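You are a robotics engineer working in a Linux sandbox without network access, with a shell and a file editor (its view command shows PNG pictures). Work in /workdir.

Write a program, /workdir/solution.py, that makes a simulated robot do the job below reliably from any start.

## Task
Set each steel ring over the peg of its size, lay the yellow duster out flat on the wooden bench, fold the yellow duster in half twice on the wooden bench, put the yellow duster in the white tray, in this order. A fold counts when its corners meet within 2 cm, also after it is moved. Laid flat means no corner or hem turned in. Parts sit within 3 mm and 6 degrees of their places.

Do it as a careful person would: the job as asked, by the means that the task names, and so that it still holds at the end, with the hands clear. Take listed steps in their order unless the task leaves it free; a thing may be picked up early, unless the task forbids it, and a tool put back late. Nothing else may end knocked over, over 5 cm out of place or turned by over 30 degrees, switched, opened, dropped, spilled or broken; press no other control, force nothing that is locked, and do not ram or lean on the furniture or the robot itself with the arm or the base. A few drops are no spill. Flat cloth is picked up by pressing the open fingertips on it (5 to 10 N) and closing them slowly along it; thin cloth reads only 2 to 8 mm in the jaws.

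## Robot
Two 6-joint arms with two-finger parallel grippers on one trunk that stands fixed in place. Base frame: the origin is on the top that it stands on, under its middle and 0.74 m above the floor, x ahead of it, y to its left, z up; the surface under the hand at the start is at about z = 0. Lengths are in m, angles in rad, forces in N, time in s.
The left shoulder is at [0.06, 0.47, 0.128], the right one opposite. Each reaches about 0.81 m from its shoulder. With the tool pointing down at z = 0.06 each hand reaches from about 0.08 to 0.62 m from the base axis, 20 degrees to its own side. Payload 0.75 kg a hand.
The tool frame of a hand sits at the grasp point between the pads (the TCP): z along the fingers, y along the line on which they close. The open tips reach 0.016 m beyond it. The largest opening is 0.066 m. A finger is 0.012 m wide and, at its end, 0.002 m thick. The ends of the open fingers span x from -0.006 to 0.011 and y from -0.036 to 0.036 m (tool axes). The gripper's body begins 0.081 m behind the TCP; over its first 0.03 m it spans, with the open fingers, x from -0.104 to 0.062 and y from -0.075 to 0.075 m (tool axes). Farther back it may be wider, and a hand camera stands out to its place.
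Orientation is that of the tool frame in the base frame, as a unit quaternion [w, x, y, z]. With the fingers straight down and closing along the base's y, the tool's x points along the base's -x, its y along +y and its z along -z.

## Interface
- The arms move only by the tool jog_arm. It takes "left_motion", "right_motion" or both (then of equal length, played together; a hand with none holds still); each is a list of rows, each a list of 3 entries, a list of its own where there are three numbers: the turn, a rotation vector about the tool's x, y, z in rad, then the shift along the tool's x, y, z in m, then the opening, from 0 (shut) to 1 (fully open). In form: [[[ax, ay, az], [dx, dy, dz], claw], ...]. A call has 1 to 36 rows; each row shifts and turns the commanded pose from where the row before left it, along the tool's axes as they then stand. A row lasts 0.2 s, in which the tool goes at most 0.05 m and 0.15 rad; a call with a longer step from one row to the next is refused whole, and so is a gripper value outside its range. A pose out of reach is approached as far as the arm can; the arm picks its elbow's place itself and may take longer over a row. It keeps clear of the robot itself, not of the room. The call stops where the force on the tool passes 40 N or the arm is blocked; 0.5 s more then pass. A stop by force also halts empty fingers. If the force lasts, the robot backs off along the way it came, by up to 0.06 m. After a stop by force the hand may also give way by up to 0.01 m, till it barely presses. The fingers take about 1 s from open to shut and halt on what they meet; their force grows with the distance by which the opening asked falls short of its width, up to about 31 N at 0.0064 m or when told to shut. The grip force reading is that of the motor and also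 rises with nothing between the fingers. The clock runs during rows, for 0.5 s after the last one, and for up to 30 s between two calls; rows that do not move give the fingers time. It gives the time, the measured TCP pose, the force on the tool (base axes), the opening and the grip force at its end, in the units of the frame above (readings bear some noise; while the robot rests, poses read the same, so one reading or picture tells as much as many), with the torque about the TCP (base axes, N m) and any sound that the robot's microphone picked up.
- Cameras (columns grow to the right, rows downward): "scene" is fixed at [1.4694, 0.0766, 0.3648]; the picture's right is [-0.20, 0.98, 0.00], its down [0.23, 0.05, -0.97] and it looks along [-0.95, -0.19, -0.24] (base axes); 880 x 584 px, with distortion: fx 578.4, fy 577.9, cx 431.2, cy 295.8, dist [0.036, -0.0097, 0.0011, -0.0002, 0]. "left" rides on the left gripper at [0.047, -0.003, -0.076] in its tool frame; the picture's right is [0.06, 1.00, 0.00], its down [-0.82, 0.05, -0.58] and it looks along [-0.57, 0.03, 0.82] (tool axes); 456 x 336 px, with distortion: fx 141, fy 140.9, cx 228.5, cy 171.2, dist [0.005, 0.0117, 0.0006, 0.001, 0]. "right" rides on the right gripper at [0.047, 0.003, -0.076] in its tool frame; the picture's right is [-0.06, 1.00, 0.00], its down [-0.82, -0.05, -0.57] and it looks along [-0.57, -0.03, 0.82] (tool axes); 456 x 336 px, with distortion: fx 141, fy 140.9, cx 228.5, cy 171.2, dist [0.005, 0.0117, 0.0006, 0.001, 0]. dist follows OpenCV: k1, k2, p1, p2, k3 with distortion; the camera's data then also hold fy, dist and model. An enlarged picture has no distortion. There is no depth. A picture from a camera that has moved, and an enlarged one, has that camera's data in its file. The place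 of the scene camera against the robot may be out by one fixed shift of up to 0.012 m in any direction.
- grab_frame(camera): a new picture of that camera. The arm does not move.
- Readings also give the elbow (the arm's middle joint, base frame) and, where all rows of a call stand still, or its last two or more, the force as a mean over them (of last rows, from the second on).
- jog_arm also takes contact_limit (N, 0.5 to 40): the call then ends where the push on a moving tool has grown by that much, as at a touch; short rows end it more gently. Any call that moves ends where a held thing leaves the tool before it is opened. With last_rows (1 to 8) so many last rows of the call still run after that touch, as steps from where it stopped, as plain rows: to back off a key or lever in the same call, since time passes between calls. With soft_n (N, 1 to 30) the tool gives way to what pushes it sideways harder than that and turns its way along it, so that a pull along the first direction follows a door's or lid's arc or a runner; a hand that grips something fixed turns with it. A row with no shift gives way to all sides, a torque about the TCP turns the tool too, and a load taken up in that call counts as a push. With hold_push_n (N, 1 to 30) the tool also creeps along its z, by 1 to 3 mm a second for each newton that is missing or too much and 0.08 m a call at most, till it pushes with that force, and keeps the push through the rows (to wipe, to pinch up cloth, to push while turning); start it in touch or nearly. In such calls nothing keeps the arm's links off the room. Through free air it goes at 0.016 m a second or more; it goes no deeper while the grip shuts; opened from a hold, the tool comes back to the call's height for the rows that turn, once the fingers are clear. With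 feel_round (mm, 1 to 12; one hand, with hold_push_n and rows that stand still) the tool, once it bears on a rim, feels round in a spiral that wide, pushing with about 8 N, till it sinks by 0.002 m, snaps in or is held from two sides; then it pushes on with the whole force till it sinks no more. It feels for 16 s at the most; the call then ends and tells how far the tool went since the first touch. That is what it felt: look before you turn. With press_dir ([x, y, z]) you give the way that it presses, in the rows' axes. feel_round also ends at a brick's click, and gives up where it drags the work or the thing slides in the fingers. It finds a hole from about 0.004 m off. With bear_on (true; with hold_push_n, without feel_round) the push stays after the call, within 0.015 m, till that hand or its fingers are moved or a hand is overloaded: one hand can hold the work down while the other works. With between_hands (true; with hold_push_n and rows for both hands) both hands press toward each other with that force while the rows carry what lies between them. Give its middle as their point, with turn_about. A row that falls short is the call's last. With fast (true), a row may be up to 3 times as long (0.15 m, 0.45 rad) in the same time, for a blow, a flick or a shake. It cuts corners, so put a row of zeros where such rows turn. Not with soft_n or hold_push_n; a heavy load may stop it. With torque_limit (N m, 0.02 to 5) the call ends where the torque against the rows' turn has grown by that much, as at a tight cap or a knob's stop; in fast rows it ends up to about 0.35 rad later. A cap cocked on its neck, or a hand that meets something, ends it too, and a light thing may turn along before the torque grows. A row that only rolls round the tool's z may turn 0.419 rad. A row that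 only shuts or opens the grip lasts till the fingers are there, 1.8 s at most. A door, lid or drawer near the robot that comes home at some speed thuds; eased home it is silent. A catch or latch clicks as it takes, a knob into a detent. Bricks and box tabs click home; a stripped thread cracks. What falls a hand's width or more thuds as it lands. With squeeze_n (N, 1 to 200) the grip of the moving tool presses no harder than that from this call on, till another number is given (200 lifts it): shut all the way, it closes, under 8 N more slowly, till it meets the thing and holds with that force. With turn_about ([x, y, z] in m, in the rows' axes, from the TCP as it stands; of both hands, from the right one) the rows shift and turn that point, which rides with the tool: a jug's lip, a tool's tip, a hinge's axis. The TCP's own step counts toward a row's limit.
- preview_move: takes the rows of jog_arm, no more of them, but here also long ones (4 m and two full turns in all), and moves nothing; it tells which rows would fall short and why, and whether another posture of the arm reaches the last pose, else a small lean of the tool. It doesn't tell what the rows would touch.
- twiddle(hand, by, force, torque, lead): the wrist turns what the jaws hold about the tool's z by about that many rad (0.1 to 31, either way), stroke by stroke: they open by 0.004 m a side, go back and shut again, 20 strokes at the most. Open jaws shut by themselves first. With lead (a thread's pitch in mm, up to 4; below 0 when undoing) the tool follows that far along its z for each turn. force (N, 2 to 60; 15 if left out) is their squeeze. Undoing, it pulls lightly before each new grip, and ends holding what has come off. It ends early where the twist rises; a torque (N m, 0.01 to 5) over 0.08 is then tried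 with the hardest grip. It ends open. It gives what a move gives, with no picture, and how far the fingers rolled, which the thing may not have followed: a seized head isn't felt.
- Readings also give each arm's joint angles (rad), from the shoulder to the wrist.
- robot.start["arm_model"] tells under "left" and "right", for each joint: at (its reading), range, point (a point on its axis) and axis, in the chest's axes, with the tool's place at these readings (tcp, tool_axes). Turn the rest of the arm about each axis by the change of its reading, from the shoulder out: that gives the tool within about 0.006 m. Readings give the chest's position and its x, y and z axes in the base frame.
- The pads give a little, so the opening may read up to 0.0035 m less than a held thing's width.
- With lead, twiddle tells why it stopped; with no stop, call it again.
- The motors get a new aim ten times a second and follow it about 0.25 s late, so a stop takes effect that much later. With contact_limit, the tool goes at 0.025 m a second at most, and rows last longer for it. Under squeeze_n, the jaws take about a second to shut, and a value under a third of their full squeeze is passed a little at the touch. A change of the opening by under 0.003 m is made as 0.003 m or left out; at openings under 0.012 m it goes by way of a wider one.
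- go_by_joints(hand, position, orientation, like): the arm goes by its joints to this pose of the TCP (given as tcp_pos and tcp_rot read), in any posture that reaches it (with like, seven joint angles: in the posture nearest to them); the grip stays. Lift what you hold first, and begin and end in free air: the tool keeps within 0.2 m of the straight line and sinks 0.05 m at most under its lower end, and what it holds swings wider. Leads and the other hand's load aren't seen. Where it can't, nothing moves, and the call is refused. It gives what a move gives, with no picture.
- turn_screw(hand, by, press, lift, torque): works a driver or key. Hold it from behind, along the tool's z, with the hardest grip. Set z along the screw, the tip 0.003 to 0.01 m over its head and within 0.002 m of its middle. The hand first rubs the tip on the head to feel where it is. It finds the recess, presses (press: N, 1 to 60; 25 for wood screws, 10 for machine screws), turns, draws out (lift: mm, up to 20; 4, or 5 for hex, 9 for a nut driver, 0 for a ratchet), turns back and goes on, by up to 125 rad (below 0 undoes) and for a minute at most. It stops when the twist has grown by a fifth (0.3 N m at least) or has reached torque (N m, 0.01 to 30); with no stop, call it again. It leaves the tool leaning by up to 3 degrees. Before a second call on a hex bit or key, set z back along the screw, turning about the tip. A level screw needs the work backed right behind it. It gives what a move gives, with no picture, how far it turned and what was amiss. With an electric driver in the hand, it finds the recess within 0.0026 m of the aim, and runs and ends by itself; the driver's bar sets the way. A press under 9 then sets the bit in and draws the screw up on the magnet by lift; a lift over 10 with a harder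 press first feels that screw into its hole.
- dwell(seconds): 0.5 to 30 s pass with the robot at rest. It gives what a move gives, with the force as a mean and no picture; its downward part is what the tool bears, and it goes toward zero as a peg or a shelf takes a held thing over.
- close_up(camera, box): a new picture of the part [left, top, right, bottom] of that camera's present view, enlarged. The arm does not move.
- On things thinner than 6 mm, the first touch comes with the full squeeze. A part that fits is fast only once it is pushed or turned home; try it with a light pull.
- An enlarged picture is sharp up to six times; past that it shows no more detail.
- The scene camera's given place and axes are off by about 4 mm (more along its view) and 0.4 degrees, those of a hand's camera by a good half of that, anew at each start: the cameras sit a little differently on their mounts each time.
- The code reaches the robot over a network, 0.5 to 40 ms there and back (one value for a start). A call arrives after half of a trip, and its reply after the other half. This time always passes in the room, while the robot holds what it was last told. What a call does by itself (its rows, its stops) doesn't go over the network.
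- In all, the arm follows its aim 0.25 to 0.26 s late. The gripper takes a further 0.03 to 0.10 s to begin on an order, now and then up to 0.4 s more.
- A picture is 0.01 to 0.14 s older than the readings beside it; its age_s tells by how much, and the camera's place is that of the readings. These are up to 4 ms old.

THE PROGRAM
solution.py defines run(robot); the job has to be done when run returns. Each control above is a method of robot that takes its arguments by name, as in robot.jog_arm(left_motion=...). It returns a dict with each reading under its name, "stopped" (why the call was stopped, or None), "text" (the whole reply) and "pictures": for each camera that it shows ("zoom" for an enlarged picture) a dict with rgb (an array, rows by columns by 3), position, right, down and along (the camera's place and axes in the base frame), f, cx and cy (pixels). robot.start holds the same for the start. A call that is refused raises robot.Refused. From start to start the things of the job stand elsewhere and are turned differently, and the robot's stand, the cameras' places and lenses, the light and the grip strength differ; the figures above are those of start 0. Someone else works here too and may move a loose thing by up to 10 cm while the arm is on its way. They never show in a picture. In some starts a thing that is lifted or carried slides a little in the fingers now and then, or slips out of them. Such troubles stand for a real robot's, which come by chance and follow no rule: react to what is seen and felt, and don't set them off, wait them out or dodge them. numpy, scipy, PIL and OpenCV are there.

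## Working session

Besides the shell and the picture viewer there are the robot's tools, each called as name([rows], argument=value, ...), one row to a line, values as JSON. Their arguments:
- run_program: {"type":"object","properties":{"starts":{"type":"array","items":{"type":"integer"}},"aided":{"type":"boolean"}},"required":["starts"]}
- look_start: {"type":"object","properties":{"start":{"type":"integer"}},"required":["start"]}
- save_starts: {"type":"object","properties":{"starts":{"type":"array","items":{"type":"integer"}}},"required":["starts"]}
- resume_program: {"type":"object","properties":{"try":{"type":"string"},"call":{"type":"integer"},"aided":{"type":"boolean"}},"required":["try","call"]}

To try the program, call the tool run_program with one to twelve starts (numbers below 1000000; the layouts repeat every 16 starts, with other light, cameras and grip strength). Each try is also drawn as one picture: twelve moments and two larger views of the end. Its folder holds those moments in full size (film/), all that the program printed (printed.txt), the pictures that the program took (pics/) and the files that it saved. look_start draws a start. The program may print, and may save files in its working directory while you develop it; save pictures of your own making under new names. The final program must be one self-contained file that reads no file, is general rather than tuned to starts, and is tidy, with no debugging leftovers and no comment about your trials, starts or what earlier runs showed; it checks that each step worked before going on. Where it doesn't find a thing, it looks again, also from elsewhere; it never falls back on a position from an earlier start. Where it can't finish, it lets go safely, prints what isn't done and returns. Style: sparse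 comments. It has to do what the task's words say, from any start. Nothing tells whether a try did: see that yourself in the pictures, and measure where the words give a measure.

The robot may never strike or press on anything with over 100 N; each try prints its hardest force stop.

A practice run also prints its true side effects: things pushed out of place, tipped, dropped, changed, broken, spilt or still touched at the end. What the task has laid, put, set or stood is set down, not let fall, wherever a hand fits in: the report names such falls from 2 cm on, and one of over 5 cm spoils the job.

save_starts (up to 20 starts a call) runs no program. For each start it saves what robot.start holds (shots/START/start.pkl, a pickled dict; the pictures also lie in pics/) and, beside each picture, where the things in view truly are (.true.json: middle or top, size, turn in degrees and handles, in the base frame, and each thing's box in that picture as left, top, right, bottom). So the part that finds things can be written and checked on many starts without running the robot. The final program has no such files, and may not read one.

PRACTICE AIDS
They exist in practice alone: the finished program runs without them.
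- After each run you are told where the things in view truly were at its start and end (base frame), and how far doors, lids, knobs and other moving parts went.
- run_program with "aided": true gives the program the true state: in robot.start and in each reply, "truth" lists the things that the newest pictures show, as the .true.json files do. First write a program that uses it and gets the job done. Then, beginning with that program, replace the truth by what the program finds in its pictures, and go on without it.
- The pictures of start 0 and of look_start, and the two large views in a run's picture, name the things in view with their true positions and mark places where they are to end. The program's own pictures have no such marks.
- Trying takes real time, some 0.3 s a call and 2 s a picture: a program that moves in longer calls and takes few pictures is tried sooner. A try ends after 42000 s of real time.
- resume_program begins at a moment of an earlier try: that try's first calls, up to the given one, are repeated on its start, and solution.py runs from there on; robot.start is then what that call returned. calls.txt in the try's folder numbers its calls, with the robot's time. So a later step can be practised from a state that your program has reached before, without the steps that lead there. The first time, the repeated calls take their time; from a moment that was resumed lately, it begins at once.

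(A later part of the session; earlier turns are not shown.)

```bash
cd /workdir; cat src/see.py src/sheet.py
```

```text
BORES = (30, 24, 20, 16, 12, 8)
OUTER = dict(zip(BORES, (0.0534, 0.0473, 0.0423, 0.0373, 0.0322, 0.0272)))
PEG_PLACE = dict(zip(BORES, (0.0, 0.0611, 0.1167, 0.1673, 0.2128, 0.2533)))
THICK = 0.014
CHAMFER = 0.0009
BOARD = 0.010
SEAT = 0.0263
PEG_TOP = 0.043
GRID = 0.0015
ROUND = np.stack([level(a) for a in np.linspace(0, 2 * np.pi, 36, endpoint=False)])


class View:
    """An undistorted picture from a hand's camera."""

    def __init__(self, picture, hand):
        self.hand, self.reading, self.opening = hand, hand.reading, hand.width
        self.focal = picture["f"]
        self.middle = np.array([picture["cx"], picture["cy"]])
        pos, rot = self.reading
        axes = Rotation.from_matrix(np.c_[picture["right"], picture["down"], picture["along"]]).as_matrix()
        self.swing = (rot @ hand.mount[1]).T @ axes
        self.locate()
        self.rgb = picture["rgb"]
        self.logs = np.log(cv2.GaussianBlur(self.rgb.astype(np.float32), (0, 0), 0.8) + 6)
        light = np.exp(self.logs).mean(2)
        self.layers = np.dstack([light / np.median(light), 1.5 * (self.logs[..., 0] - self.logs[..., 2])])

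    def locate(self):
        self.pos, rot = self.hand.camera(self.reading)
        self.rot = rot @ self.swing

    def clear(self, points):
        """Which points are in the picture and not behind a finger."""
        pos, rot = self.hand.true(*self.reading)
        lens, rays = (self.pos - pos) @ rot, (points - self.pos) @ rot
        near = lens + rays * (lens[0] - 0.012) / np.maximum(-rays[..., :1], 1e-6)
        far = lens + rays / np.maximum(-rays[..., :1] / (lens[0] + 0.007), rays[..., 2:] / (TIP - lens[2]))
        aside = abs(near[..., 1]) - self.opening / 2
        hidden = (near[..., 2] < TIP + 0.004 - 0.4 * np.maximum(0, aside - 0.005)) & (abs(far[..., 1]) > self.opening / 2 - 0.005)
        return self.inside(self.project(points)) & ~hidden

    def plan(self, centre, half):
        """The ground round a point as seen from above: places, log colours and where they are valid."""
        ticks = np.arange(-half, half + GRID / 2, GRID)
        places = centre + np.stack(np.meshgrid(ticks, ticks, [0.0], indexing="ij"), -1)[:, :, 0]
        valid = self.clear(places)
        if valid.sum() < 100:
            raise Trouble("the camera does not show the place")
        return places, self.sample(self.logs, self.project(places)), valid

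    def project(self, points):
        local = (points - self.pos) @ self.rot
        return self.focal * local[..., :2] / np.maximum(local[..., 2:], 1e-3) + self.middle

    def ground(self, pixels, z):
        flat = (pixels - self.middle) / self.focal
        rays = np.concatenate([flat, np.ones_like(flat[..., :1])], -1) @ self.rot.T
        return self.pos + rays * (z - self.pos[2]) / np.minimum(rays[..., 2:], -0.02)

    def inside(self, pixels, margin=2):
        return ((pixels >= margin) & (pixels < np.array(self.rgb.shape[1::-1]) - margin)).all(-1)

    def pixel(self, point):
        """Size of a pixel at the point."""
        return (point - self.pos) @ self.rot[:, 2] / self.focal

    @staticmethod
    def sample(image, pixels):
        flat = pixels.reshape(-1, pixels.shape[-2], 2).astype(np.float32)
        values = np.concatenate([cv2.remap(image, part, None, cv2.INTER_LINEAR, borderMode=cv2.BORDER_REPLICATE)
                                 for part in np.array_split(flat, len(flat) // 30000 + 1)])
        return values.reshape(pixels.shape[:-1] + image.shape[2:])

    def grain(self, blur):
        """Edge directions as doubled angles, of nearly unit length where an edge is clear."""
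        smooth = cv2.GaussianBlur(self.layers, (0, 0), blur)
        slope = (np.gradient(smooth, axis=1) + 1j * np.gradient(smooth, axis=0)) * blur
        field = (slope ** 2).sum(2) / ((abs(slope) ** 2).sum(2) + 0.07 ** 2)
        return np.dstack([field.real, field.imag]).astype(np.float32)

    def normals(self, points, tangents):
        pixels = self.project(points)
        along = unit(self.project(points + 1e-4 * tangents) - pixels)
        return pixels, along[..., ::-1] * [1, -1]

    def agreement(self, grain, points, tangents):
        pixels, across = self.normals(points, tangents)
        doubled = np.stack([across[..., 0] ** 2 - across[..., 1] ** 2, 2 * across[..., 0] * across[..., 1]], -1)
        return (self.sample(grain, pixels) * doubled).sum(-1) * self.inside(pixels)

    def snap(self, model, start, spread, windows):
        """Fits model(x) -> (points, tangents) to the edges nearby; gives x and which points lie on one."""
        x = np.array(start, float)
        for window in windows:
            points, tangents = model(x)
            pixels, across = self.normals(points, tangents)
            size = self.pixel(points.mean(0))
            span = max(2.5, window / size)
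            steps = np.linspace(-span, span, 41)
            profile = self.sample(self.layers, pixels[:, None] + across[:, None] * steps[:, None])
            strength = norm(gaussian_filter1d(profile, 1.5, axis=1, order=1, mode="nearest")) * 20 / span
            peak = (strength * np.exp(-0.7 * (steps / span) ** 2)).argmax(1)
            weight = strength ** 2 * (abs(np.arange(41) - peak[:, None]) <= 3) + 1e-12
            edges = pixels + across * ((weight * steps).sum(1) / weight.sum(1))[:, None]
            seen = self.inside(pixels, 4) & (strength[np.arange(len(peak)), peak] > 0.025) & (abs(peak - 20) < 18)
            noise = max(0.5, 0.12 * span)

            def misfit(x):
                off = ((self.project(model(x)[0]) - edges) * across).sum(1) / noise
                return np.r_[np.sign(off) * np.sqrt(np.log1p(off ** 2)) * seen, (x - start) / spread]

            x = least_squares(misfit, x, x_scale=spread, max_nfev=12).x
        return x, seen & (abs(misfit(x)[:len(seen)]) < 1.3)


def ring_edges(top, lean, bore, sight=None, bias=0.0):
    """Rims of a ring's upper face, with its chamfers if a line of sight is given; lean is its turn about x and y."""
    axes = turn(np.r_[lean, 0.0])
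    spokes, axis = ROUND @ axes.T, axes[:, 2]
    outward = np.r_[spokes, -spokes]
    rims = np.r_[spokes * OUTER[bore] / 2, spokes * bore / 2000] + bias * outward
    if sight is None:
        rims -= CHAMFER * np.r_[0.45 * spokes, -spokes]
    else:
        rims -= CHAMFER * np.where(((outward + axis) @ sight < 0)[:, None], axis, outward)
    return np.asarray(top)[..., None, :] + rims, np.cross(axis, outward)


class Ring:
    def __init__(self, top, lean, bore, score):
        self.top, self.lean, self.bore, self.score = top, lean, bore, score
        self.axis = turn(np.r_[lean, 0.0])[:, 2]
        self.middle = top - self.axis * THICK / 2
        self.tilt = norm(lean)


def fit_ring(view, top, reach, bores, depth=0.008, known=False):
    """The ring whose upper face best fits the picture within reach of top."""
    step = max(0.0013, reach / 9)
    grain = view.grain(max(1.0, 0.7 * step / view.pixel(top)))
    sight = unit(top - view.pos)
    side = unit(np.cross(sight, level(0.3)))
    ticks = np.arange(-reach, reach + 1e-6, step)
    places = np.array([top + a * side + b * np.cross(sight, side) for a in ticks for b in ticks if np.hypot(a, b) <= reach])
    places = view.ground(view.project(places), top[2])
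    tilts = [np.zeros(2)] + [lean * spoke[:2] for lean in (0.28, 0.55) for spoke in ROUND[::4 if lean < 0.4 else 3]]
    tilts = [lean for lean in tilts if not lean.any() or turn(np.r_[lean, 0.0])[:, 2] @ sight < -0.3]
    sight = None if known else sight
    trials = []
    for bore in bores:
        for lean in tilts:
            tops = np.concatenate([places + unit(places - view.pos) * d for d in ((0.0,) if lean.any() else (-depth, 0.0, depth))])
            points, tangents = ring_edges(tops, lean, bore, sight)
            match = view.agreement(grain, points[:, ::2], tangents[::2]).mean(1)
            trials.append((match.max() - 0.1 * norm(lean), bore, np.r_[tops[match.argmax()], lean, 0.0]))
    grain = view.grain(max(1.0, 0.0005 / view.pixel(top)))

    def refine(bore, start, sight, windows):
        def model(x):
            return ring_edges(x[:3], x[3:5], bore, sight, x[5])
        x, _ = view.snap(model, start, np.array([0.006, 0.006, 0.006, 0.15, 0.15, 0.0001]), windows)
        return Ring(x[:3], x[3:5], bore, view.agreement(grain, *model(x)).mean())

    rings = [refine(bore, start, sight, (0.003, 0.002, 0.0012, 0.001))
             for _, bore, start in sorted(trials, key=lambda trial: -trial[0])[:4]]
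    ring = max(rings, key=lambda ring: ring.score - 0.1 * ring.tilt - 4 * abs(ring.top[2] - top[2]))
    face = refine(ring.bore, np.r_[ring.top, ring.lean, 0.0], None, (0.0012, 0.001))
    return Ring(face.top, face.lean, ring.bore, max(ring.score, face.score))


def peaks(score, least, apart):
    found = np.argwhere((score == maximum_filter(score, apart)) & (score > least))
    return sorted(map(tuple, found), key=lambda index: -score[index])


def yellowness(logs):
    """About 0 for wood and greys, above for yellow, below for red."""
    return 2.25 * logs[..., 1] - 1.25 * logs[..., 0] - logs[..., 2]


def band(image, inner, outer):
    """Mean of a plan image over a circular band round each place."""
    count = int(outer / GRID) + 1
    radius = norm(np.mgrid[-count:count + 1, -count:count + 1].T) * GRID
    kernel = np.clip((outer - radius) / GRID + 0.5, 0, 1) * (radius >= inner)
    return cv2.filter2D(image.astype(np.float32), -1, kernel / kernel.sum())


def spot_rings(view, centre, half, least=0.34):
    """Places that look like a bright grey band round a hole."""
    places, logs, valid = view.plan(at(centre, THICK + BOARD / 2), half)
    light, warmth = logs.mean(2), logs[..., 0] - logs[..., 2]
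    cold = np.percentile(warmth[valid], 85) - warmth
    steel = np.clip((cold - 0.19) / 0.14, 0, 1) * np.clip((light - np.median(light[valid]) + 0.3) / 0.2, 0, 1)
    steel *= valid & (cold < 1.0)
    scores = [band(steel, bore / 2000, outer / 2) - 0.55 * band(steel, 0, bore / 2500)
              - 0.55 * band(steel, outer / 2 + 0.002, outer / 2 + 0.008) for bore, outer in OUTER.items()]
    return [places[index] for index in peaks(np.max(scores, 0) * valid, least, 31)]


def peg_top(stand, bore):
    """A stand is [x, y, z, yaw] of the top of its largest peg."""
    return stand[:3] + PEG_PLACE[bore] * level(stand[3])


def fit_peg(view, top, bore, reach):
    """The place and score of the peg's top that best fits the picture within reach of top."""
    far = ROUND @ unit(at(top - view.pos, 0)) > 0
    tangents = np.cross(UP, ROUND)

    def model(x):
        rim = ROUND * (bore / 2000 - 0.0005 + x[2]) - np.outer(np.where(far, 0.0015, PEG_TOP - SEAT), UP)
        return at(x, top[2]) + rim, tangents

    step = max(0.0008, reach / 8)
    ticks = np.arange(-reach, reach + 1e-6, step)
    shifts = np.stack(np.meshgrid(ticks, ticks, [0.0]), -1).reshape(-1, 1, 3)
    grain = view.grain(max(1.0, 0.7 * step / view.pixel(top)))
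    match = view.agreement(grain, model(at(top, 0))[0] + shifts, tangents).mean(1)
    x, _ = view.snap(model, at(top, 0) + shifts[match.argmax(), 0], np.array([0.003, 0.003, 0.0003]), (0.002, 0.0012, 0.001))
    return at(x, top[2]), view.agreement(view.grain(max(1.0, 0.0005 / view.pixel(top))), *model(x)).mean()


def spot_pegs(view, centre, half, least=3.6):
    """{bore: top} for a row of dark grey discs with the stand's spacing and sizes."""
    places, logs, valid = view.plan(at(centre, (PEG_TOP + SEAT) / 2), half)
    row, sizes = np.array(list(PEG_PLACE.values())), np.array(BORES) / 2000 - 0.0005
    red = 2 * logs[..., 0] - logs[..., 2]
    scores = np.array([band(red, size + 0.002, size + 0.006) - band(red, 0.4 * size, size + 0.0005) for size in sizes])
    rough = np.array([abs(band(red, 0.4 * size, size) - band(red, 0, 0.5 * size)) for size in sizes])
    scores = (scores - rough) * (band(valid, 0, 0.006) > 0.9)
    found = peaks(scores.max(0), 0.35, 17)[:30]
    spots, radii = np.array([places[i] for i in found]), np.array([sizes[scores[:, i, j].argmax()] for i, j in found])
    best, pegs = least, {}
    for i, j in np.ndindex(len(spots), len(spots)):
        for k in range(4):
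            scale = norm(spots[j] - spots[i]) / (row[k + 2] - row[k])
            if abs(scale - 1) < 0.15:
                guesses = spots[i] + np.outer((row - row[k]) * scale, unit(spots[j] - spots[i]))
                misses = (norm(guesses[:, None] - spots) / 0.012) ** 2 + ((radii - sizes[:, None] * scale) / 0.005) ** 2
                fits = np.maximum(0, 1 - misses.min(1))
                if fits.sum() - abs(scale - 1) > best:
                    best = fits.sum() - abs(scale - 1)
                    pegs = {bore: spots[n] for bore, n, fit in zip(BORES, misses.argmin(1), fits) if fit > 0}
    return {bore: view.ground(view.project(spot + UP * (PEG_TOP - SEAT) / 2), PEG_TOP) for bore, spot in pegs.items()}


class Mark:
    """A thing that stays in place while it is seen from several sides: [x, y, z, yaw]."""

    def __init__(self, place, height, leeway):
        self.place, self.height, self.leeway = np.array(place, float), height, leeway


class Survey:
    """Learns the arms' errors and the marks' places together from sightings."""

    def __init__(self, hands):
        self.hands = hands
        self.sightings = []

    def add(self, view, mark, point, along=0.0, ranged=False):
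        pos, rot = view.hand.camera(view.reading)
        self.sightings.append((view.hand, view.reading, (point - pos) @ rot, mark, along, ranged))

    def solve(self):
        marks = list({id(sighting[3]): sighting[3] for sighting in self.sightings}.values())
        count = len(ARM_ERRORS)
        for sweep in range(4):
            weights = np.concatenate([1 / ARM_ERRORS] * 2 + [[1, 1, 1 / mark.leeway, 1] for mark in marks])
            misses = np.concatenate([-hand.errors for hand in self.hands]
                                    + [[0, 0, mark.height - mark.place[2], 0] for mark in marks])
            matrix, values, frames = [np.diag(weights)], [weights * misses], {}
            for hand, reading, local, mark, along, ranged in self.sightings:
                if id(reading) not in frames:
                    frames[id(reading)] = hand.camera(reading) + hand.joints(*reading)
                pos, rot, points, axes = frames[id(reading)]
                ray, distance = rot @ unit(local), norm(local)
                point = mark.place[:3] + along * level(mark.place[3])
                slopes = np.zeros((3, len(weights)))
                first, place = count * self.hands.index(hand), 2 * count + 4 * marks.index(mark)
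                slopes[:, first:first + count] = np.r_[np.cross(axes, point - points), np.eye(3),
                                                       np.cross(reading[1].T, point - pos), reading[1].T].T
                slopes[:, place:place + 4] = -np.c_[np.eye(3), along * level(mark.place[3] + np.pi / 2)]
                scale = (np.eye(3) - np.outer(ray, ray)) / (0.0005 + 0.002 * distance)
                scale += np.outer(ray, ray) / (distance * (0.015 if ranged else 1.0))
                miss = scale @ (point - pos - rot @ local)
                trust = 1 / np.sqrt(1 + miss @ miss / (400, 36, 9, 9)[sweep])
                matrix.append(trust * scale @ slopes)
                values.append(trust * miss)
            matrix = np.vstack(matrix)
            change = np.linalg.solve(matrix.T @ matrix, matrix.T @ np.concatenate(values))
            for hand, part in zip(self.hands, change[:2 * count].reshape(2, -1)):
                hand.errors = hand.errors + part
            for mark, part in zip(marks, change[2 * count:].reshape(-1, 4)):
                mark.place = mark.place + part
        if marks: log('   survey misses', np.sort([norm(v) for v in values[1:]])[[len(values) // 2 - 1, -1]], len(values) - 1)  # dev


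SIDE = 0.289
TRAY = 0.11
RIM = 0.022
BLUR = 1.3


def angle_between(a, b):
    """The turn about z that takes a to b, from 0 to a full turn."""
    return np.arctan2(np.cross(a, b)[..., 2], (a * b).sum(-1)) % (2 * np.pi)


def swept(outline):
    return np.cross(outline, np.roll(outline, -1, 0))[:, 2].sum() / 2


def colours(view, centre, half):
    """Places round a point with their yellowness, warmth and light as against the bench's wood."""
    places, logs, valid = view.plan(centre, half)
    hue, red = yellowness(logs), logs[..., 0] - logs[..., 1]
    wood = valid & (red > 0.08) & (abs(hue) < 0.22)
    measures = np.stack([hue, logs[..., 0] - logs[..., 2], logs.mean(2)])
    usual = np.median(measures[:, wood], 1) if wood.sum() > 200 else np.array([0.0, 0.6, 4.8])
    shown = view.inside(view.project(places))
    yellow = shown & (hue - usual[0] > 0.18) & (red > -0.08) & (logs.max(2) > np.where(valid, 3.9, 4.5))
    plain = shown & (measures[1] - usual[1] > -0.15) & (measures[2] - usual[2] > -0.35)
    return (places, valid | yellow | plain, yellow, *(measures - usual[:, None, None]))


class Corner:
    """A place on the duster's outline: its tip, the two edges that leave it, and how unlike a bare corner it is."""

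    def __init__(self, tip, edges, flaw=0.0):
        self.tip, self.edges, self.flaw = at(tip, 0.0), np.array(edges), flaw
        self.inward = unit(self.edges.sum(0))

    def beside(self, way, distance):
        """The place that far along the edge which runs most nearly that way."""
        along = self.edges[(self.edges @ way).argmax()]
        inward = unit(self.inward - along * (self.inward @ along))
        return Corner(self.tip + along * distance, [inward, inward], self.flaw) if distance else self


class Sheet:
    """The duster as one picture shows it from above."""

    def __init__(self, view, centre, half, z=0.002):
        self.places, valid, yellow, hue, warmth, light = colours(view, at(centre, z), half)
        self.cloth = cv2.morphologyEx(yellow.astype(np.uint8), cv2.MORPH_OPEN, np.ones((3, 3)))
        contours = cv2.findContours(self.cloth, cv2.RETR_EXTERNAL, cv2.CHAIN_APPROX_NONE)[0]
        contour = max(contours, key=cv2.contourArea, default=None)
        if contour is None or cv2.contourArea(contour) * GRID ** 2 < 0.0008:
            raise Trouble("the duster is not to be seen")
        points = gaussian_filter1d(self.places[contour[::-1, 0, 1], contour[::-1, 0, 0]] * [1, 1, 0], 1, axis=0, mode="wrap")
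        points = np.r_[points, points[:1]]
        run = np.r_[0, np.cumsum(norm(np.diff(points, axis=0)))]
        outline = np.stack([np.interp(np.arange(0, run[-1], 0.001), run, column) for column in points.T], 1)
        outline = outline[::int(np.sign(swept(outline)))]
        inward = np.cross(UP, unit(np.roll(outline, -4, 0) - np.roll(outline, 4, 0)))
        self.outline = outline + inward * (BLUR * view.pixel(centre) - GRID / 2)
        self.area = swept(self.outline) / SIDE ** 2
        self.middle = (outline.min(0) + outline.max(0)) / 2
        self.hidden = cv2.dilate(np.pad(~valid[1:-1, 1:-1], 1, constant_values=True).astype(np.uint8), np.ones((7, 7)))
        self.whole = self.value(self.hidden, self.outline).mean() < 0.02
        self.foreign = valid & ((hue < -0.3) | (warmth < -0.33)) & ~yellow
        smooth = cv2.GaussianBlur(light, (0, 0), 1.0)
        self.rough = np.hypot(*np.gradient(smooth)) * cv2.erode(self.cloth, np.ones((7, 7)))
        fine, coarse = (angle_between(*(np.roll(self.outline, way * span, 0) - self.outline for way in (-1, 1))) for span in (20, 40))
        sharp = -1.5 * fine - coarse
        found = (sharp == maximum_filter(sharp, 51, mode="wrap")) & ((fine < 2.25) | (coarse < 2.35))
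        self.corners = [self.corner(index) for index in np.flatnonzero(found & (self.value(self.hidden, self.outline) == 0))]

    def value(self, image, points):
        cells = np.clip(np.round((points - self.places[0, 0]) / GRID).astype(int), 0, len(image) - 1)
        return image[cells[..., 0], cells[..., 1]]

    def corner(self, index):
        tip = self.outline[index]
        sides = [self.outline[(index + way * np.arange(6, 36)) % len(self.outline)] for way in (1, -1)]
        edges = np.array([unit(side[-10:].mean(0) - side[:10].mean(0)) for side in sides])
        crook = max(np.ptp(np.cross(side, edge)[:, 2]) for side, edge in zip(sides, edges))
        meeting = np.linalg.lstsq(np.cross(UP, edges)[:, :2], [np.cross(UP, edge) @ side.mean(0) for side, edge in zip(sides, edges)], rcond=0.1)[0]
        blunt = norm(meeting - tip[:2])
        corner = Corner(meeting if blunt < 0.005 else tip, edges)
        inside = tip + np.mgrid[0.004:0.03:0.002, 0.004:0.03:0.002].T @ edges
        outside = tip - 0.011 * corner.inward + np.r_[0.004 * ROUND, 0.009 * ROUND]
        corner.parts = np.array([abs(angle_between(*edges) - np.pi / 2) / 0.3, crook / 0.004, min(2.0, max(0.0, blunt - 0.003) / 0.004),
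                                 min(3.0, np.percentile(self.value(self.rough, inside), 95) / 0.03),
                                 4 * min(1.0, 4 * self.value(self.foreign, outside).mean()), 6 * self.value(self.cloth, outside).mean()])
        corner.flaw = corner.parts.sum()
        return corner

    def deepest(self):
        """The place farthest inside the outline."""
        return at(self.places.reshape(-1, 3)[cv2.distanceTransform(self.cloth, cv2.DIST_L2, 5).argmax()], 0.0)

    def near(self, point, reach):
        """The best corner within reach of the point, if there is one."""
        close = [corner for corner in self.corners if norm(corner.tip - point) < reach]
        return min(close, key=lambda corner: corner.flaw + 4 * norm(corner.tip - point) / reach, default=None)

    def beside(self, corner, way, distance):
        """The place on the outline that far from a corner, along the edge which runs most nearly that way."""
        place = corner.beside(way, distance)
        along = np.cross(UP, place.inward)
        depths, runs = (self.outline - place.tip) @ place.inward, (self.outline - place.tip) @ along
        near = (abs(runs) < distance - 0.012) & (abs(depths) < 0.02) & (self.value(self.hidden, self.outline) == 0)
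        close = near & (abs(runs) < 0.008)
        if close.sum() < 8:
            return place
        inward = unit(place.inward - np.clip(np.polyfit(runs[near], depths[near], 1)[0], -0.15, 0.15) * along)
        return Corner(place.tip + depths[close].min() * place.inward, [inward, inward], corner.flaw)

    def bulge(self, first, second, pick=max):
        """How far the outline lies outside the middle between two corners that follow one another."""
        along = unit(second.tip - first.tip)
        offsets = self.outline - halving(first, second, 0.0)
        return pick(offsets[abs(offsets @ along) < 0.006] @ np.cross(along, UP), default=0.0)

    def frame(self):
        """The corners of the rectangle round it: near right, far right, far left, near left."""
        box = np.c_[cv2.boxPoints(cv2.minAreaRect(self.outline[:, :2].astype(np.float32))), np.zeros(4)]
        box = box[np.argsort([heading(point - box.mean(0)) for point in box])]
        return [Corner(box[i], unit(box[[i - 3, i - 1]] - box[i]), 9.0) for i in range(4)]

    def four(self):
        """Its own corners in the frame's order, with the frame's edges."""
        found = [self.near(corner.tip, 0.035) or corner for corner in self.frame()]
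        return [Corner(own.tip, corner.edges, own.flaw) for own, corner in zip(found, self.frame())]


def halving(first, second, depth):
    """The place that far inside on the line which halves the way between two corners."""
    return (first.tip + second.tip) / 2 + depth * np.cross(UP, unit(second.tip - first.tip))


def sides(corners):
    """Lengths of the right, far, left and near side."""
    tips = np.array([corner.tip for corner in corners])
    return norm(np.roll(tips, -1, 0) - tips)


def find_tray(view, centre, half):
    """[x, y, z, yaw] of the white square with the tray's size that stands out best from the wood."""
    places, valid, yellow, hue, warmth, light = colours(view, at(centre, RIM), half)
    white = (valid & (warmth < -0.28) & (light > -0.15))[::3, ::3].astype(np.float32)
    wood = (valid & ~yellow & (warmth > -0.2))[::3, ::3].astype(np.float32)
    offsets = np.mgrid[-42:43, -42:43].transpose(1, 2, 0) * 3 * GRID
    trials = []
    for yaw in np.radians(np.arange(-45, 45, 5)):
        out = abs(offsets @ turn(yaw * UP)[:2, :2]).max(-1) - TRAY
        inner, outer = (out < 0) & (out > -0.03), (out > 0.003) & (out < 0.018)
        score = sum(cv2.filter2D(image, -1, (mask / mask.sum()).astype(np.float32), borderType=cv2.BORDER_CONSTANT)
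                    for image, mask in ((white - wood, inner), (0.5 * wood - white, outer)))
        trials.append((score.max(), yaw, places[::3, ::3].reshape(-1, 3)[score.argmax()]))
    score, yaw, place = max(trials, key=lambda trial: trial[0])
    log('   tray', round(float(score), 2), place, round(np.degrees(yaw)))  # dev
    return np.r_[at(place, 0.0), yaw] if score > 0.75 else None
```

```bash
cd /workdir; cat exp/off.py exp/util.py exp/ridge.py exp/sub.py; python3 exp/ridge.py runs/025_start* | cut -c1-220 | head -70
```

```text
"""offline helpers: exec(open('/workdir/exp/off.py').read())"""
import sys,time,os,pickle,json; sys.path.insert(0,'/workdir/exp')
from util import *
def log(*a): pass
exec(open('/workdir/src/core.py').read()+open('/workdir/src/see.py').read()+open('/workdir/src/sheet.py').read())
NM={'eight':8,'twelve':12,'sixteen':16,'twenty':20,'twenty-four':24,'thirty':30}
def truth(e): return {NM[t['name'].split()[0]]:t for t in e['truth'] or [] if 'setting ring' in t['name']}
def thing(e,name): return ([t for t in e['truth'] or [] if name in t['name']]+[None])[0]
def hands(s):
    st=pickle.load(open(f'/workdir/shots/{s%16}/start.pkl','rb')); return {k:Hand(k,st) for k in ('left','right')}
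def view(e,H):
    h=H[e['cam']]; h.read(e['read'])
    if 'errors' in e: h.errors=e['errors']
    return View(pic(e),h)
def dot(im,v,p,c=(0,255,0),r=3):
    for u in v.project(np.atleast_2d(p)): cv2.circle(im,(int(u[0]),int(u[1])),r,c,-1)
def drawn(v,s,scale=1):
    im=cv2.resize(v.rgb,None,fx=scale,fy=scale)
    cv2.polylines(im,[(v.project(s.outline)*scale).astype(np.int32)],True,(255,0,255),1)
    for c in s.corners:
        u=(v.project(c.tip)*scale).astype(int); w=(v.project(c.tip+c.inward*.02)*scale).astype(int); cv2.line(im,tuple(map(int,u)),tuple(map(int,w)),(0,0,255),2); cv2.putText(im,f'{c.flaw:.1f}',tuple(map(int,u)),0,.6,(0,0,0),2)
    return im
def middle_of(v): return v.ground(np.array(v.rgb.shape[1::-1])/2.,0.)
np.set_printoptions(precision=4,suppress=True,linewidth=200)
import pickle, cv2, numpy as np, sys, glob, os
from PIL import Image, ImageDraw
def load(run):
    if not run.startswith('/'): run='/workdir/runs/'+run
    L=[]
    with open(run+'/log.pkl','rb') as f:
        while True:
            try: e=pickle.load(f)
            except Exception: break
            L.append(e)
    return L
def pic(e):
    return dict(e['pic'],rgb=cv2.imdecode(np.frombuffer(e['png'],np.uint8),1))
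def grid(items,out='/tmp/a.png',cols=6,w=300,aspect=0.7):
    if os.path.exists(out): os.remove(out)
    h=int(w*aspect); m=Image.new('RGB',(w*cols,h*((len(items)+cols-1)//cols)))
    for k,it in enumerate(items):
        if it is None: continue
        rgb,t=it; i=Image.fromarray(rgb); s=min(w/i.width,h/i.height); i=i.resize((int(i.width*s),int(i.height*s)),Image.LANCZOS); ImageDraw.Draw(i).text((3,3),t,fill=(0,255,0)); m.paste(i,(k%cols*w,k//cols*h))
    m.save(out)
if __name__=='__main__':
    # util.py cols w tagregex runs...
    import re
    cols,w,rx=int(sys.argv[1]),int(sys.argv[2]),sys.argv[3]; items=[]
    for r in sys.argv[4:]:
        r=os.path.basename(r.rstrip('/'))
        row=[(pic(e)['rgb'],f"{r.split('start')[-1]}:{e['n']} {e['tag']}") for e in load(r) if re.search(rx,e['tag']+'#'+str(e['n'])+'#'+e['cam'])]
        items+=row+([None]*(-len(row)%cols) if len(row)>cols//2 else [])
    grid(items,cols=cols,w=w)
import re,sys,ast,numpy as np,itertools
def spread(c): return max(np.linalg.norm(a-b) for a,b in itertools.combinations(c,2))
def pairs(c):
    return min(([round(np.linalg.norm(c[i]-c[j])) for i,j in p] for p in (((0,1),(2,3)),((0,3),(1,2)))),key=sum)
for d in sys.argv[1:]:
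    V={}; out=''; t=0; folds=0
    for l in open(d+'/log.txt'):
        if l.startswith('V '): V=eval(l[2:])
        elif l.startswith('RIDGE'):
            m=re.match(r'RIDGE (\w+) (\w+) along (\[.*?\]) across (\[.*?\]) gap (\d+)',l); al,ac=np.array(eval(m[3])),np.array(eval(m[4]))
            if m[2]=='before': b=ac; step=m[1]
            else:
                k=step[-1]; o=np.lexsort((np.sign(b),np.sign(al))) if k=='1' else np.argsort(b)
                print(out); out=f"{d[-2:]} {step} o{V['open'+k]*1000:.0f} p{V['push']} "+(f"in{V['inset1']*1000:.0f} {V['down1']}" if k=='1' else f"face{V['facing']} gap{m[5]}")+f" pre {b[o].tolist()} mv {(abs(b)-abs(ac))[o].tolist()}"
        elif l.startswith('PINCH fold') or l.startswith('PINCH stow'): out+=' '+('S' if 'stow' in l else '')+'w'+l.split()[-2]
        elif l.startswith('SHEET'): folds=int(l.split()[3])
        elif l.startswith('DUSTER') and out and (('fold' in l or 'stow' in l) or folds):
            c=np.array(eval(re.search(r'own (\[\[.*?\]\])',l)[1]),float); tag=l.split()[1]
            out+=f" {tag[0]}{pairs(c) if 'fold1' in out else round(spread(c))}"
        elif l.startswith('TROUBLE') and out: out+=' !'+l[8:30].strip(); print(out); out=''
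        elif l.startswith('PINCH') and out: print(out); out=''
    print(out)
def sub(path, old, new, n=1):
    s=open(path).read(); assert s.count(old)==n,(path,old,s.count(old)); open(path,'w').write(s.replace(old,new))
def between(path, a, b, new):
    s=open(path).read(); i=s.index(a); j=s.index(b,i) if b else len(s); open(path,'w').write(s[:i]+new+s[j:])
C,S,H,R,K,D=[f'/workdir/src/{n}.py' for n in ('core','see','sheet','rings','cloth','dev')]

80 fold1 o44 p6.5 in20 long pre [-139, 141, -140, 145] mv [14, 22, 15, 18] w1.8 w1.8 h[14, 27] d[24, 18] s[23, 18]
80 fold2 o52 p6.5 face0 gap97 pre [-147, -129, 134, 144] mv [18, 14, 19, 17] w8.8 w1.8 h184 d232 s232

80 fold1 o44 p6.5 in20 long pre [-136, 133, -131, 142] mv [21, 11, 17, 11] w1.8 w1.8 h[43, 40] d[36, 35] s[36, 40]
80 fold2 o52 p6.5 face0 gap97 pre [-157, -123, 121, 157] mv [19, 20, 19, 21] w9.8 w2.4 h72 d57 s57 Sw8.0 h57 d55 s55

81 fold1 o66 p6.5 in20 long pre [-156, 128, -147, 135] mv [31, 26, 30, 32] w2.0 w2.0 h[30, 25] d[18, 26] s[17, 25] !a corner of the duster


82 fold1 o56 p9.5 in35 topple pre [-150, 138, -139, 146] mv [23, 32, 0, 1] w0.0 w1.8 !the duster cannot be p

82 fold1 o56 p9.5 in35 topple pre [-136, 149, -129, 149] mv [49, 32, -3, 2] w0.0 w1.8 !the duster cannot be p

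82 fold1 o56 p9.5 in35 topple pre [-147, 142, -139, 141] mv [28, 33, -3, -1] w0.0 w2.1 !the duster cannot be p

82 fold1 o56 p9.5 in35 topple pre [-144, 139, -136, 148] mv [29, 32, -3, 1] w0.0 w2.4 !the duster cannot be p

82 fold1 o56 p9.5 in35 topple pre [-153, 130, -133, 145] mv [28, 28, -2, -1] w0.0 w2.1 !the duster cannot be p

82 fold1 o56 p9.5 in35 topple pre [-130, 141, -148, 128] mv [-1, 2, 27, 26] w2.1 w0.0 !the duster cannot be p


83 fold1 o44 p9.5 in35 topple pre [-128, 152, -143, 147] mv [-1, -3, 19, 21] w1.6 w0.0 !the duster cannot be p

83 fold1 o44 p9.5 in35 topple pre [-131, 153, -145, 136] mv [-1, -3, 27, 29] w1.6 w0.0 !the duster cannot be p

83 fold1 o44 p9.5 in35 topple pre [-135, 152, -133, 149] mv [24, 29, 2, 0] w0.0 w2.0 !the duster cannot be p

83 fold1 o44 p9.5 in35 topple pre [-129, 151, -134, 135] mv [24, 16, 1, -2] w0.0 w1.6 !the duster cannot be p

83 fold1 o44 p9.5 in35 topple pre [-134, 148, -139, 133] mv [4, -7, 21, 27] w2.0 w0.0 !the duster cannot be p


84 fold1 o66 p9.5 in35 long pre [-150, 137, -140, 148] mv [36, 38, -5, -1] w0.0 w1.8 !the duster cannot be p

84 fold1 o66 p9.5 in35 long pre [-146, 144, -142, 144] mv [36, 41, 0, -4] w0.0 w2.1 !the duster cannot be p

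84 fold1 o66 p9.5 in35 long pre [-150, 142, -142, 142] mv [38, 37, -3, -3] w0.0 w1.8 !the duster cannot be p

84 fold1 o66 p9.5 in35 long pre [-151, 144, -144, 143] mv [37, 40, 0, -1] w0.0 w2.1 !the duster cannot be p

84 fold1 o66 p9.5 in35 long pre [-151, 143, -146, 136] mv [37, 36, 0, -2] w0.0 w2.1 !the duster cannot be p

84 fold1 o66 p9.5 in35 long pre [-149, 142, -145, 144] mv [37, 41, 1, -1] w0.0 w2.4 !the duster cannot be p

84 fold1 o66 p9.5 in35 long pre [-150, 144, -144, 139] mv [38, 38, -2, -1] w0.0 w1.8 !the duster cannot be p

84 fold1 o66 p9.5 in35 long pre [-147, 141, -139, 145] mv [52, 41, -4, 1] w0.0 w2.0 !the duster cannot be p

84 fold1 o66 p9.5 in35 long pre [-136, 143, -141, 142] mv [36, 38, -3, -1] w0.0 w1.8 !the duster cannot be p


85 fold1 o56 p9.5 in20 long pre [-148, 141, -145, 140] mv [31, 25, 15, 17] w2.2 w1.9 h[17, 13] d[12, 12] s[12, 11]
85 fold2 o66 p9.5 face0 gap98 pre [-145, -138, 138, 149] mv [28, 16, 32, 24] w2.2 w3.4 h49 d42 s42 Sw7.7 h41 d46 s45

85 fold1 o44 p9.5 in35 topple pre [-134, 141, -145, 140] mv [42, 21, 2, 4] w0.0 w1.8 !the duster cannot be p

85 fold1 o44 p9.5 in35 topple pre [-137, 141, -146, 135] mv [29, 34, 3, -4] w0.0 w1.8 !the duster cannot be p


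86 fold1 o56 p6.5 in35 long pre [-140, 143, -135, 151] mv [28, 26, -3, -2] w0.0 w8.4 !the duster cannot be p

86 fold1 o56 p6.5 in35 long pre [-131, 146, -141, 145] mv [21, 31, -3, -1] w0.0 w1.9 !the duster cannot be p

86 fold1 o56 p6.5 in35 long pre [-126, 136, -135, 146] mv [30, 33, 0, -3] w0.0 w1.9 !the duster cannot be p

86 fold1 o56 p6.5 in35 long pre [-133, 138, -134, 146] mv [41, 29, -3, 2] w0.0 w1.9 !the duster cannot be p

86 fold1 o56 p6.5 in35 long pre [-130, 134, -131, 146] mv [33, 31, -1, -4] w0.0 w1.9 !the duster cannot be p
```

```bash
cd /workdir
python3 exp/util.py 4 456 '(ridge|hang|down) fold|zoom[12]|state[12]' runs/025_start85; python3 -c "
from PIL import Image; print(Image.open('/tmp/a.png').size)"
```

```text
(1824, 2233)
```

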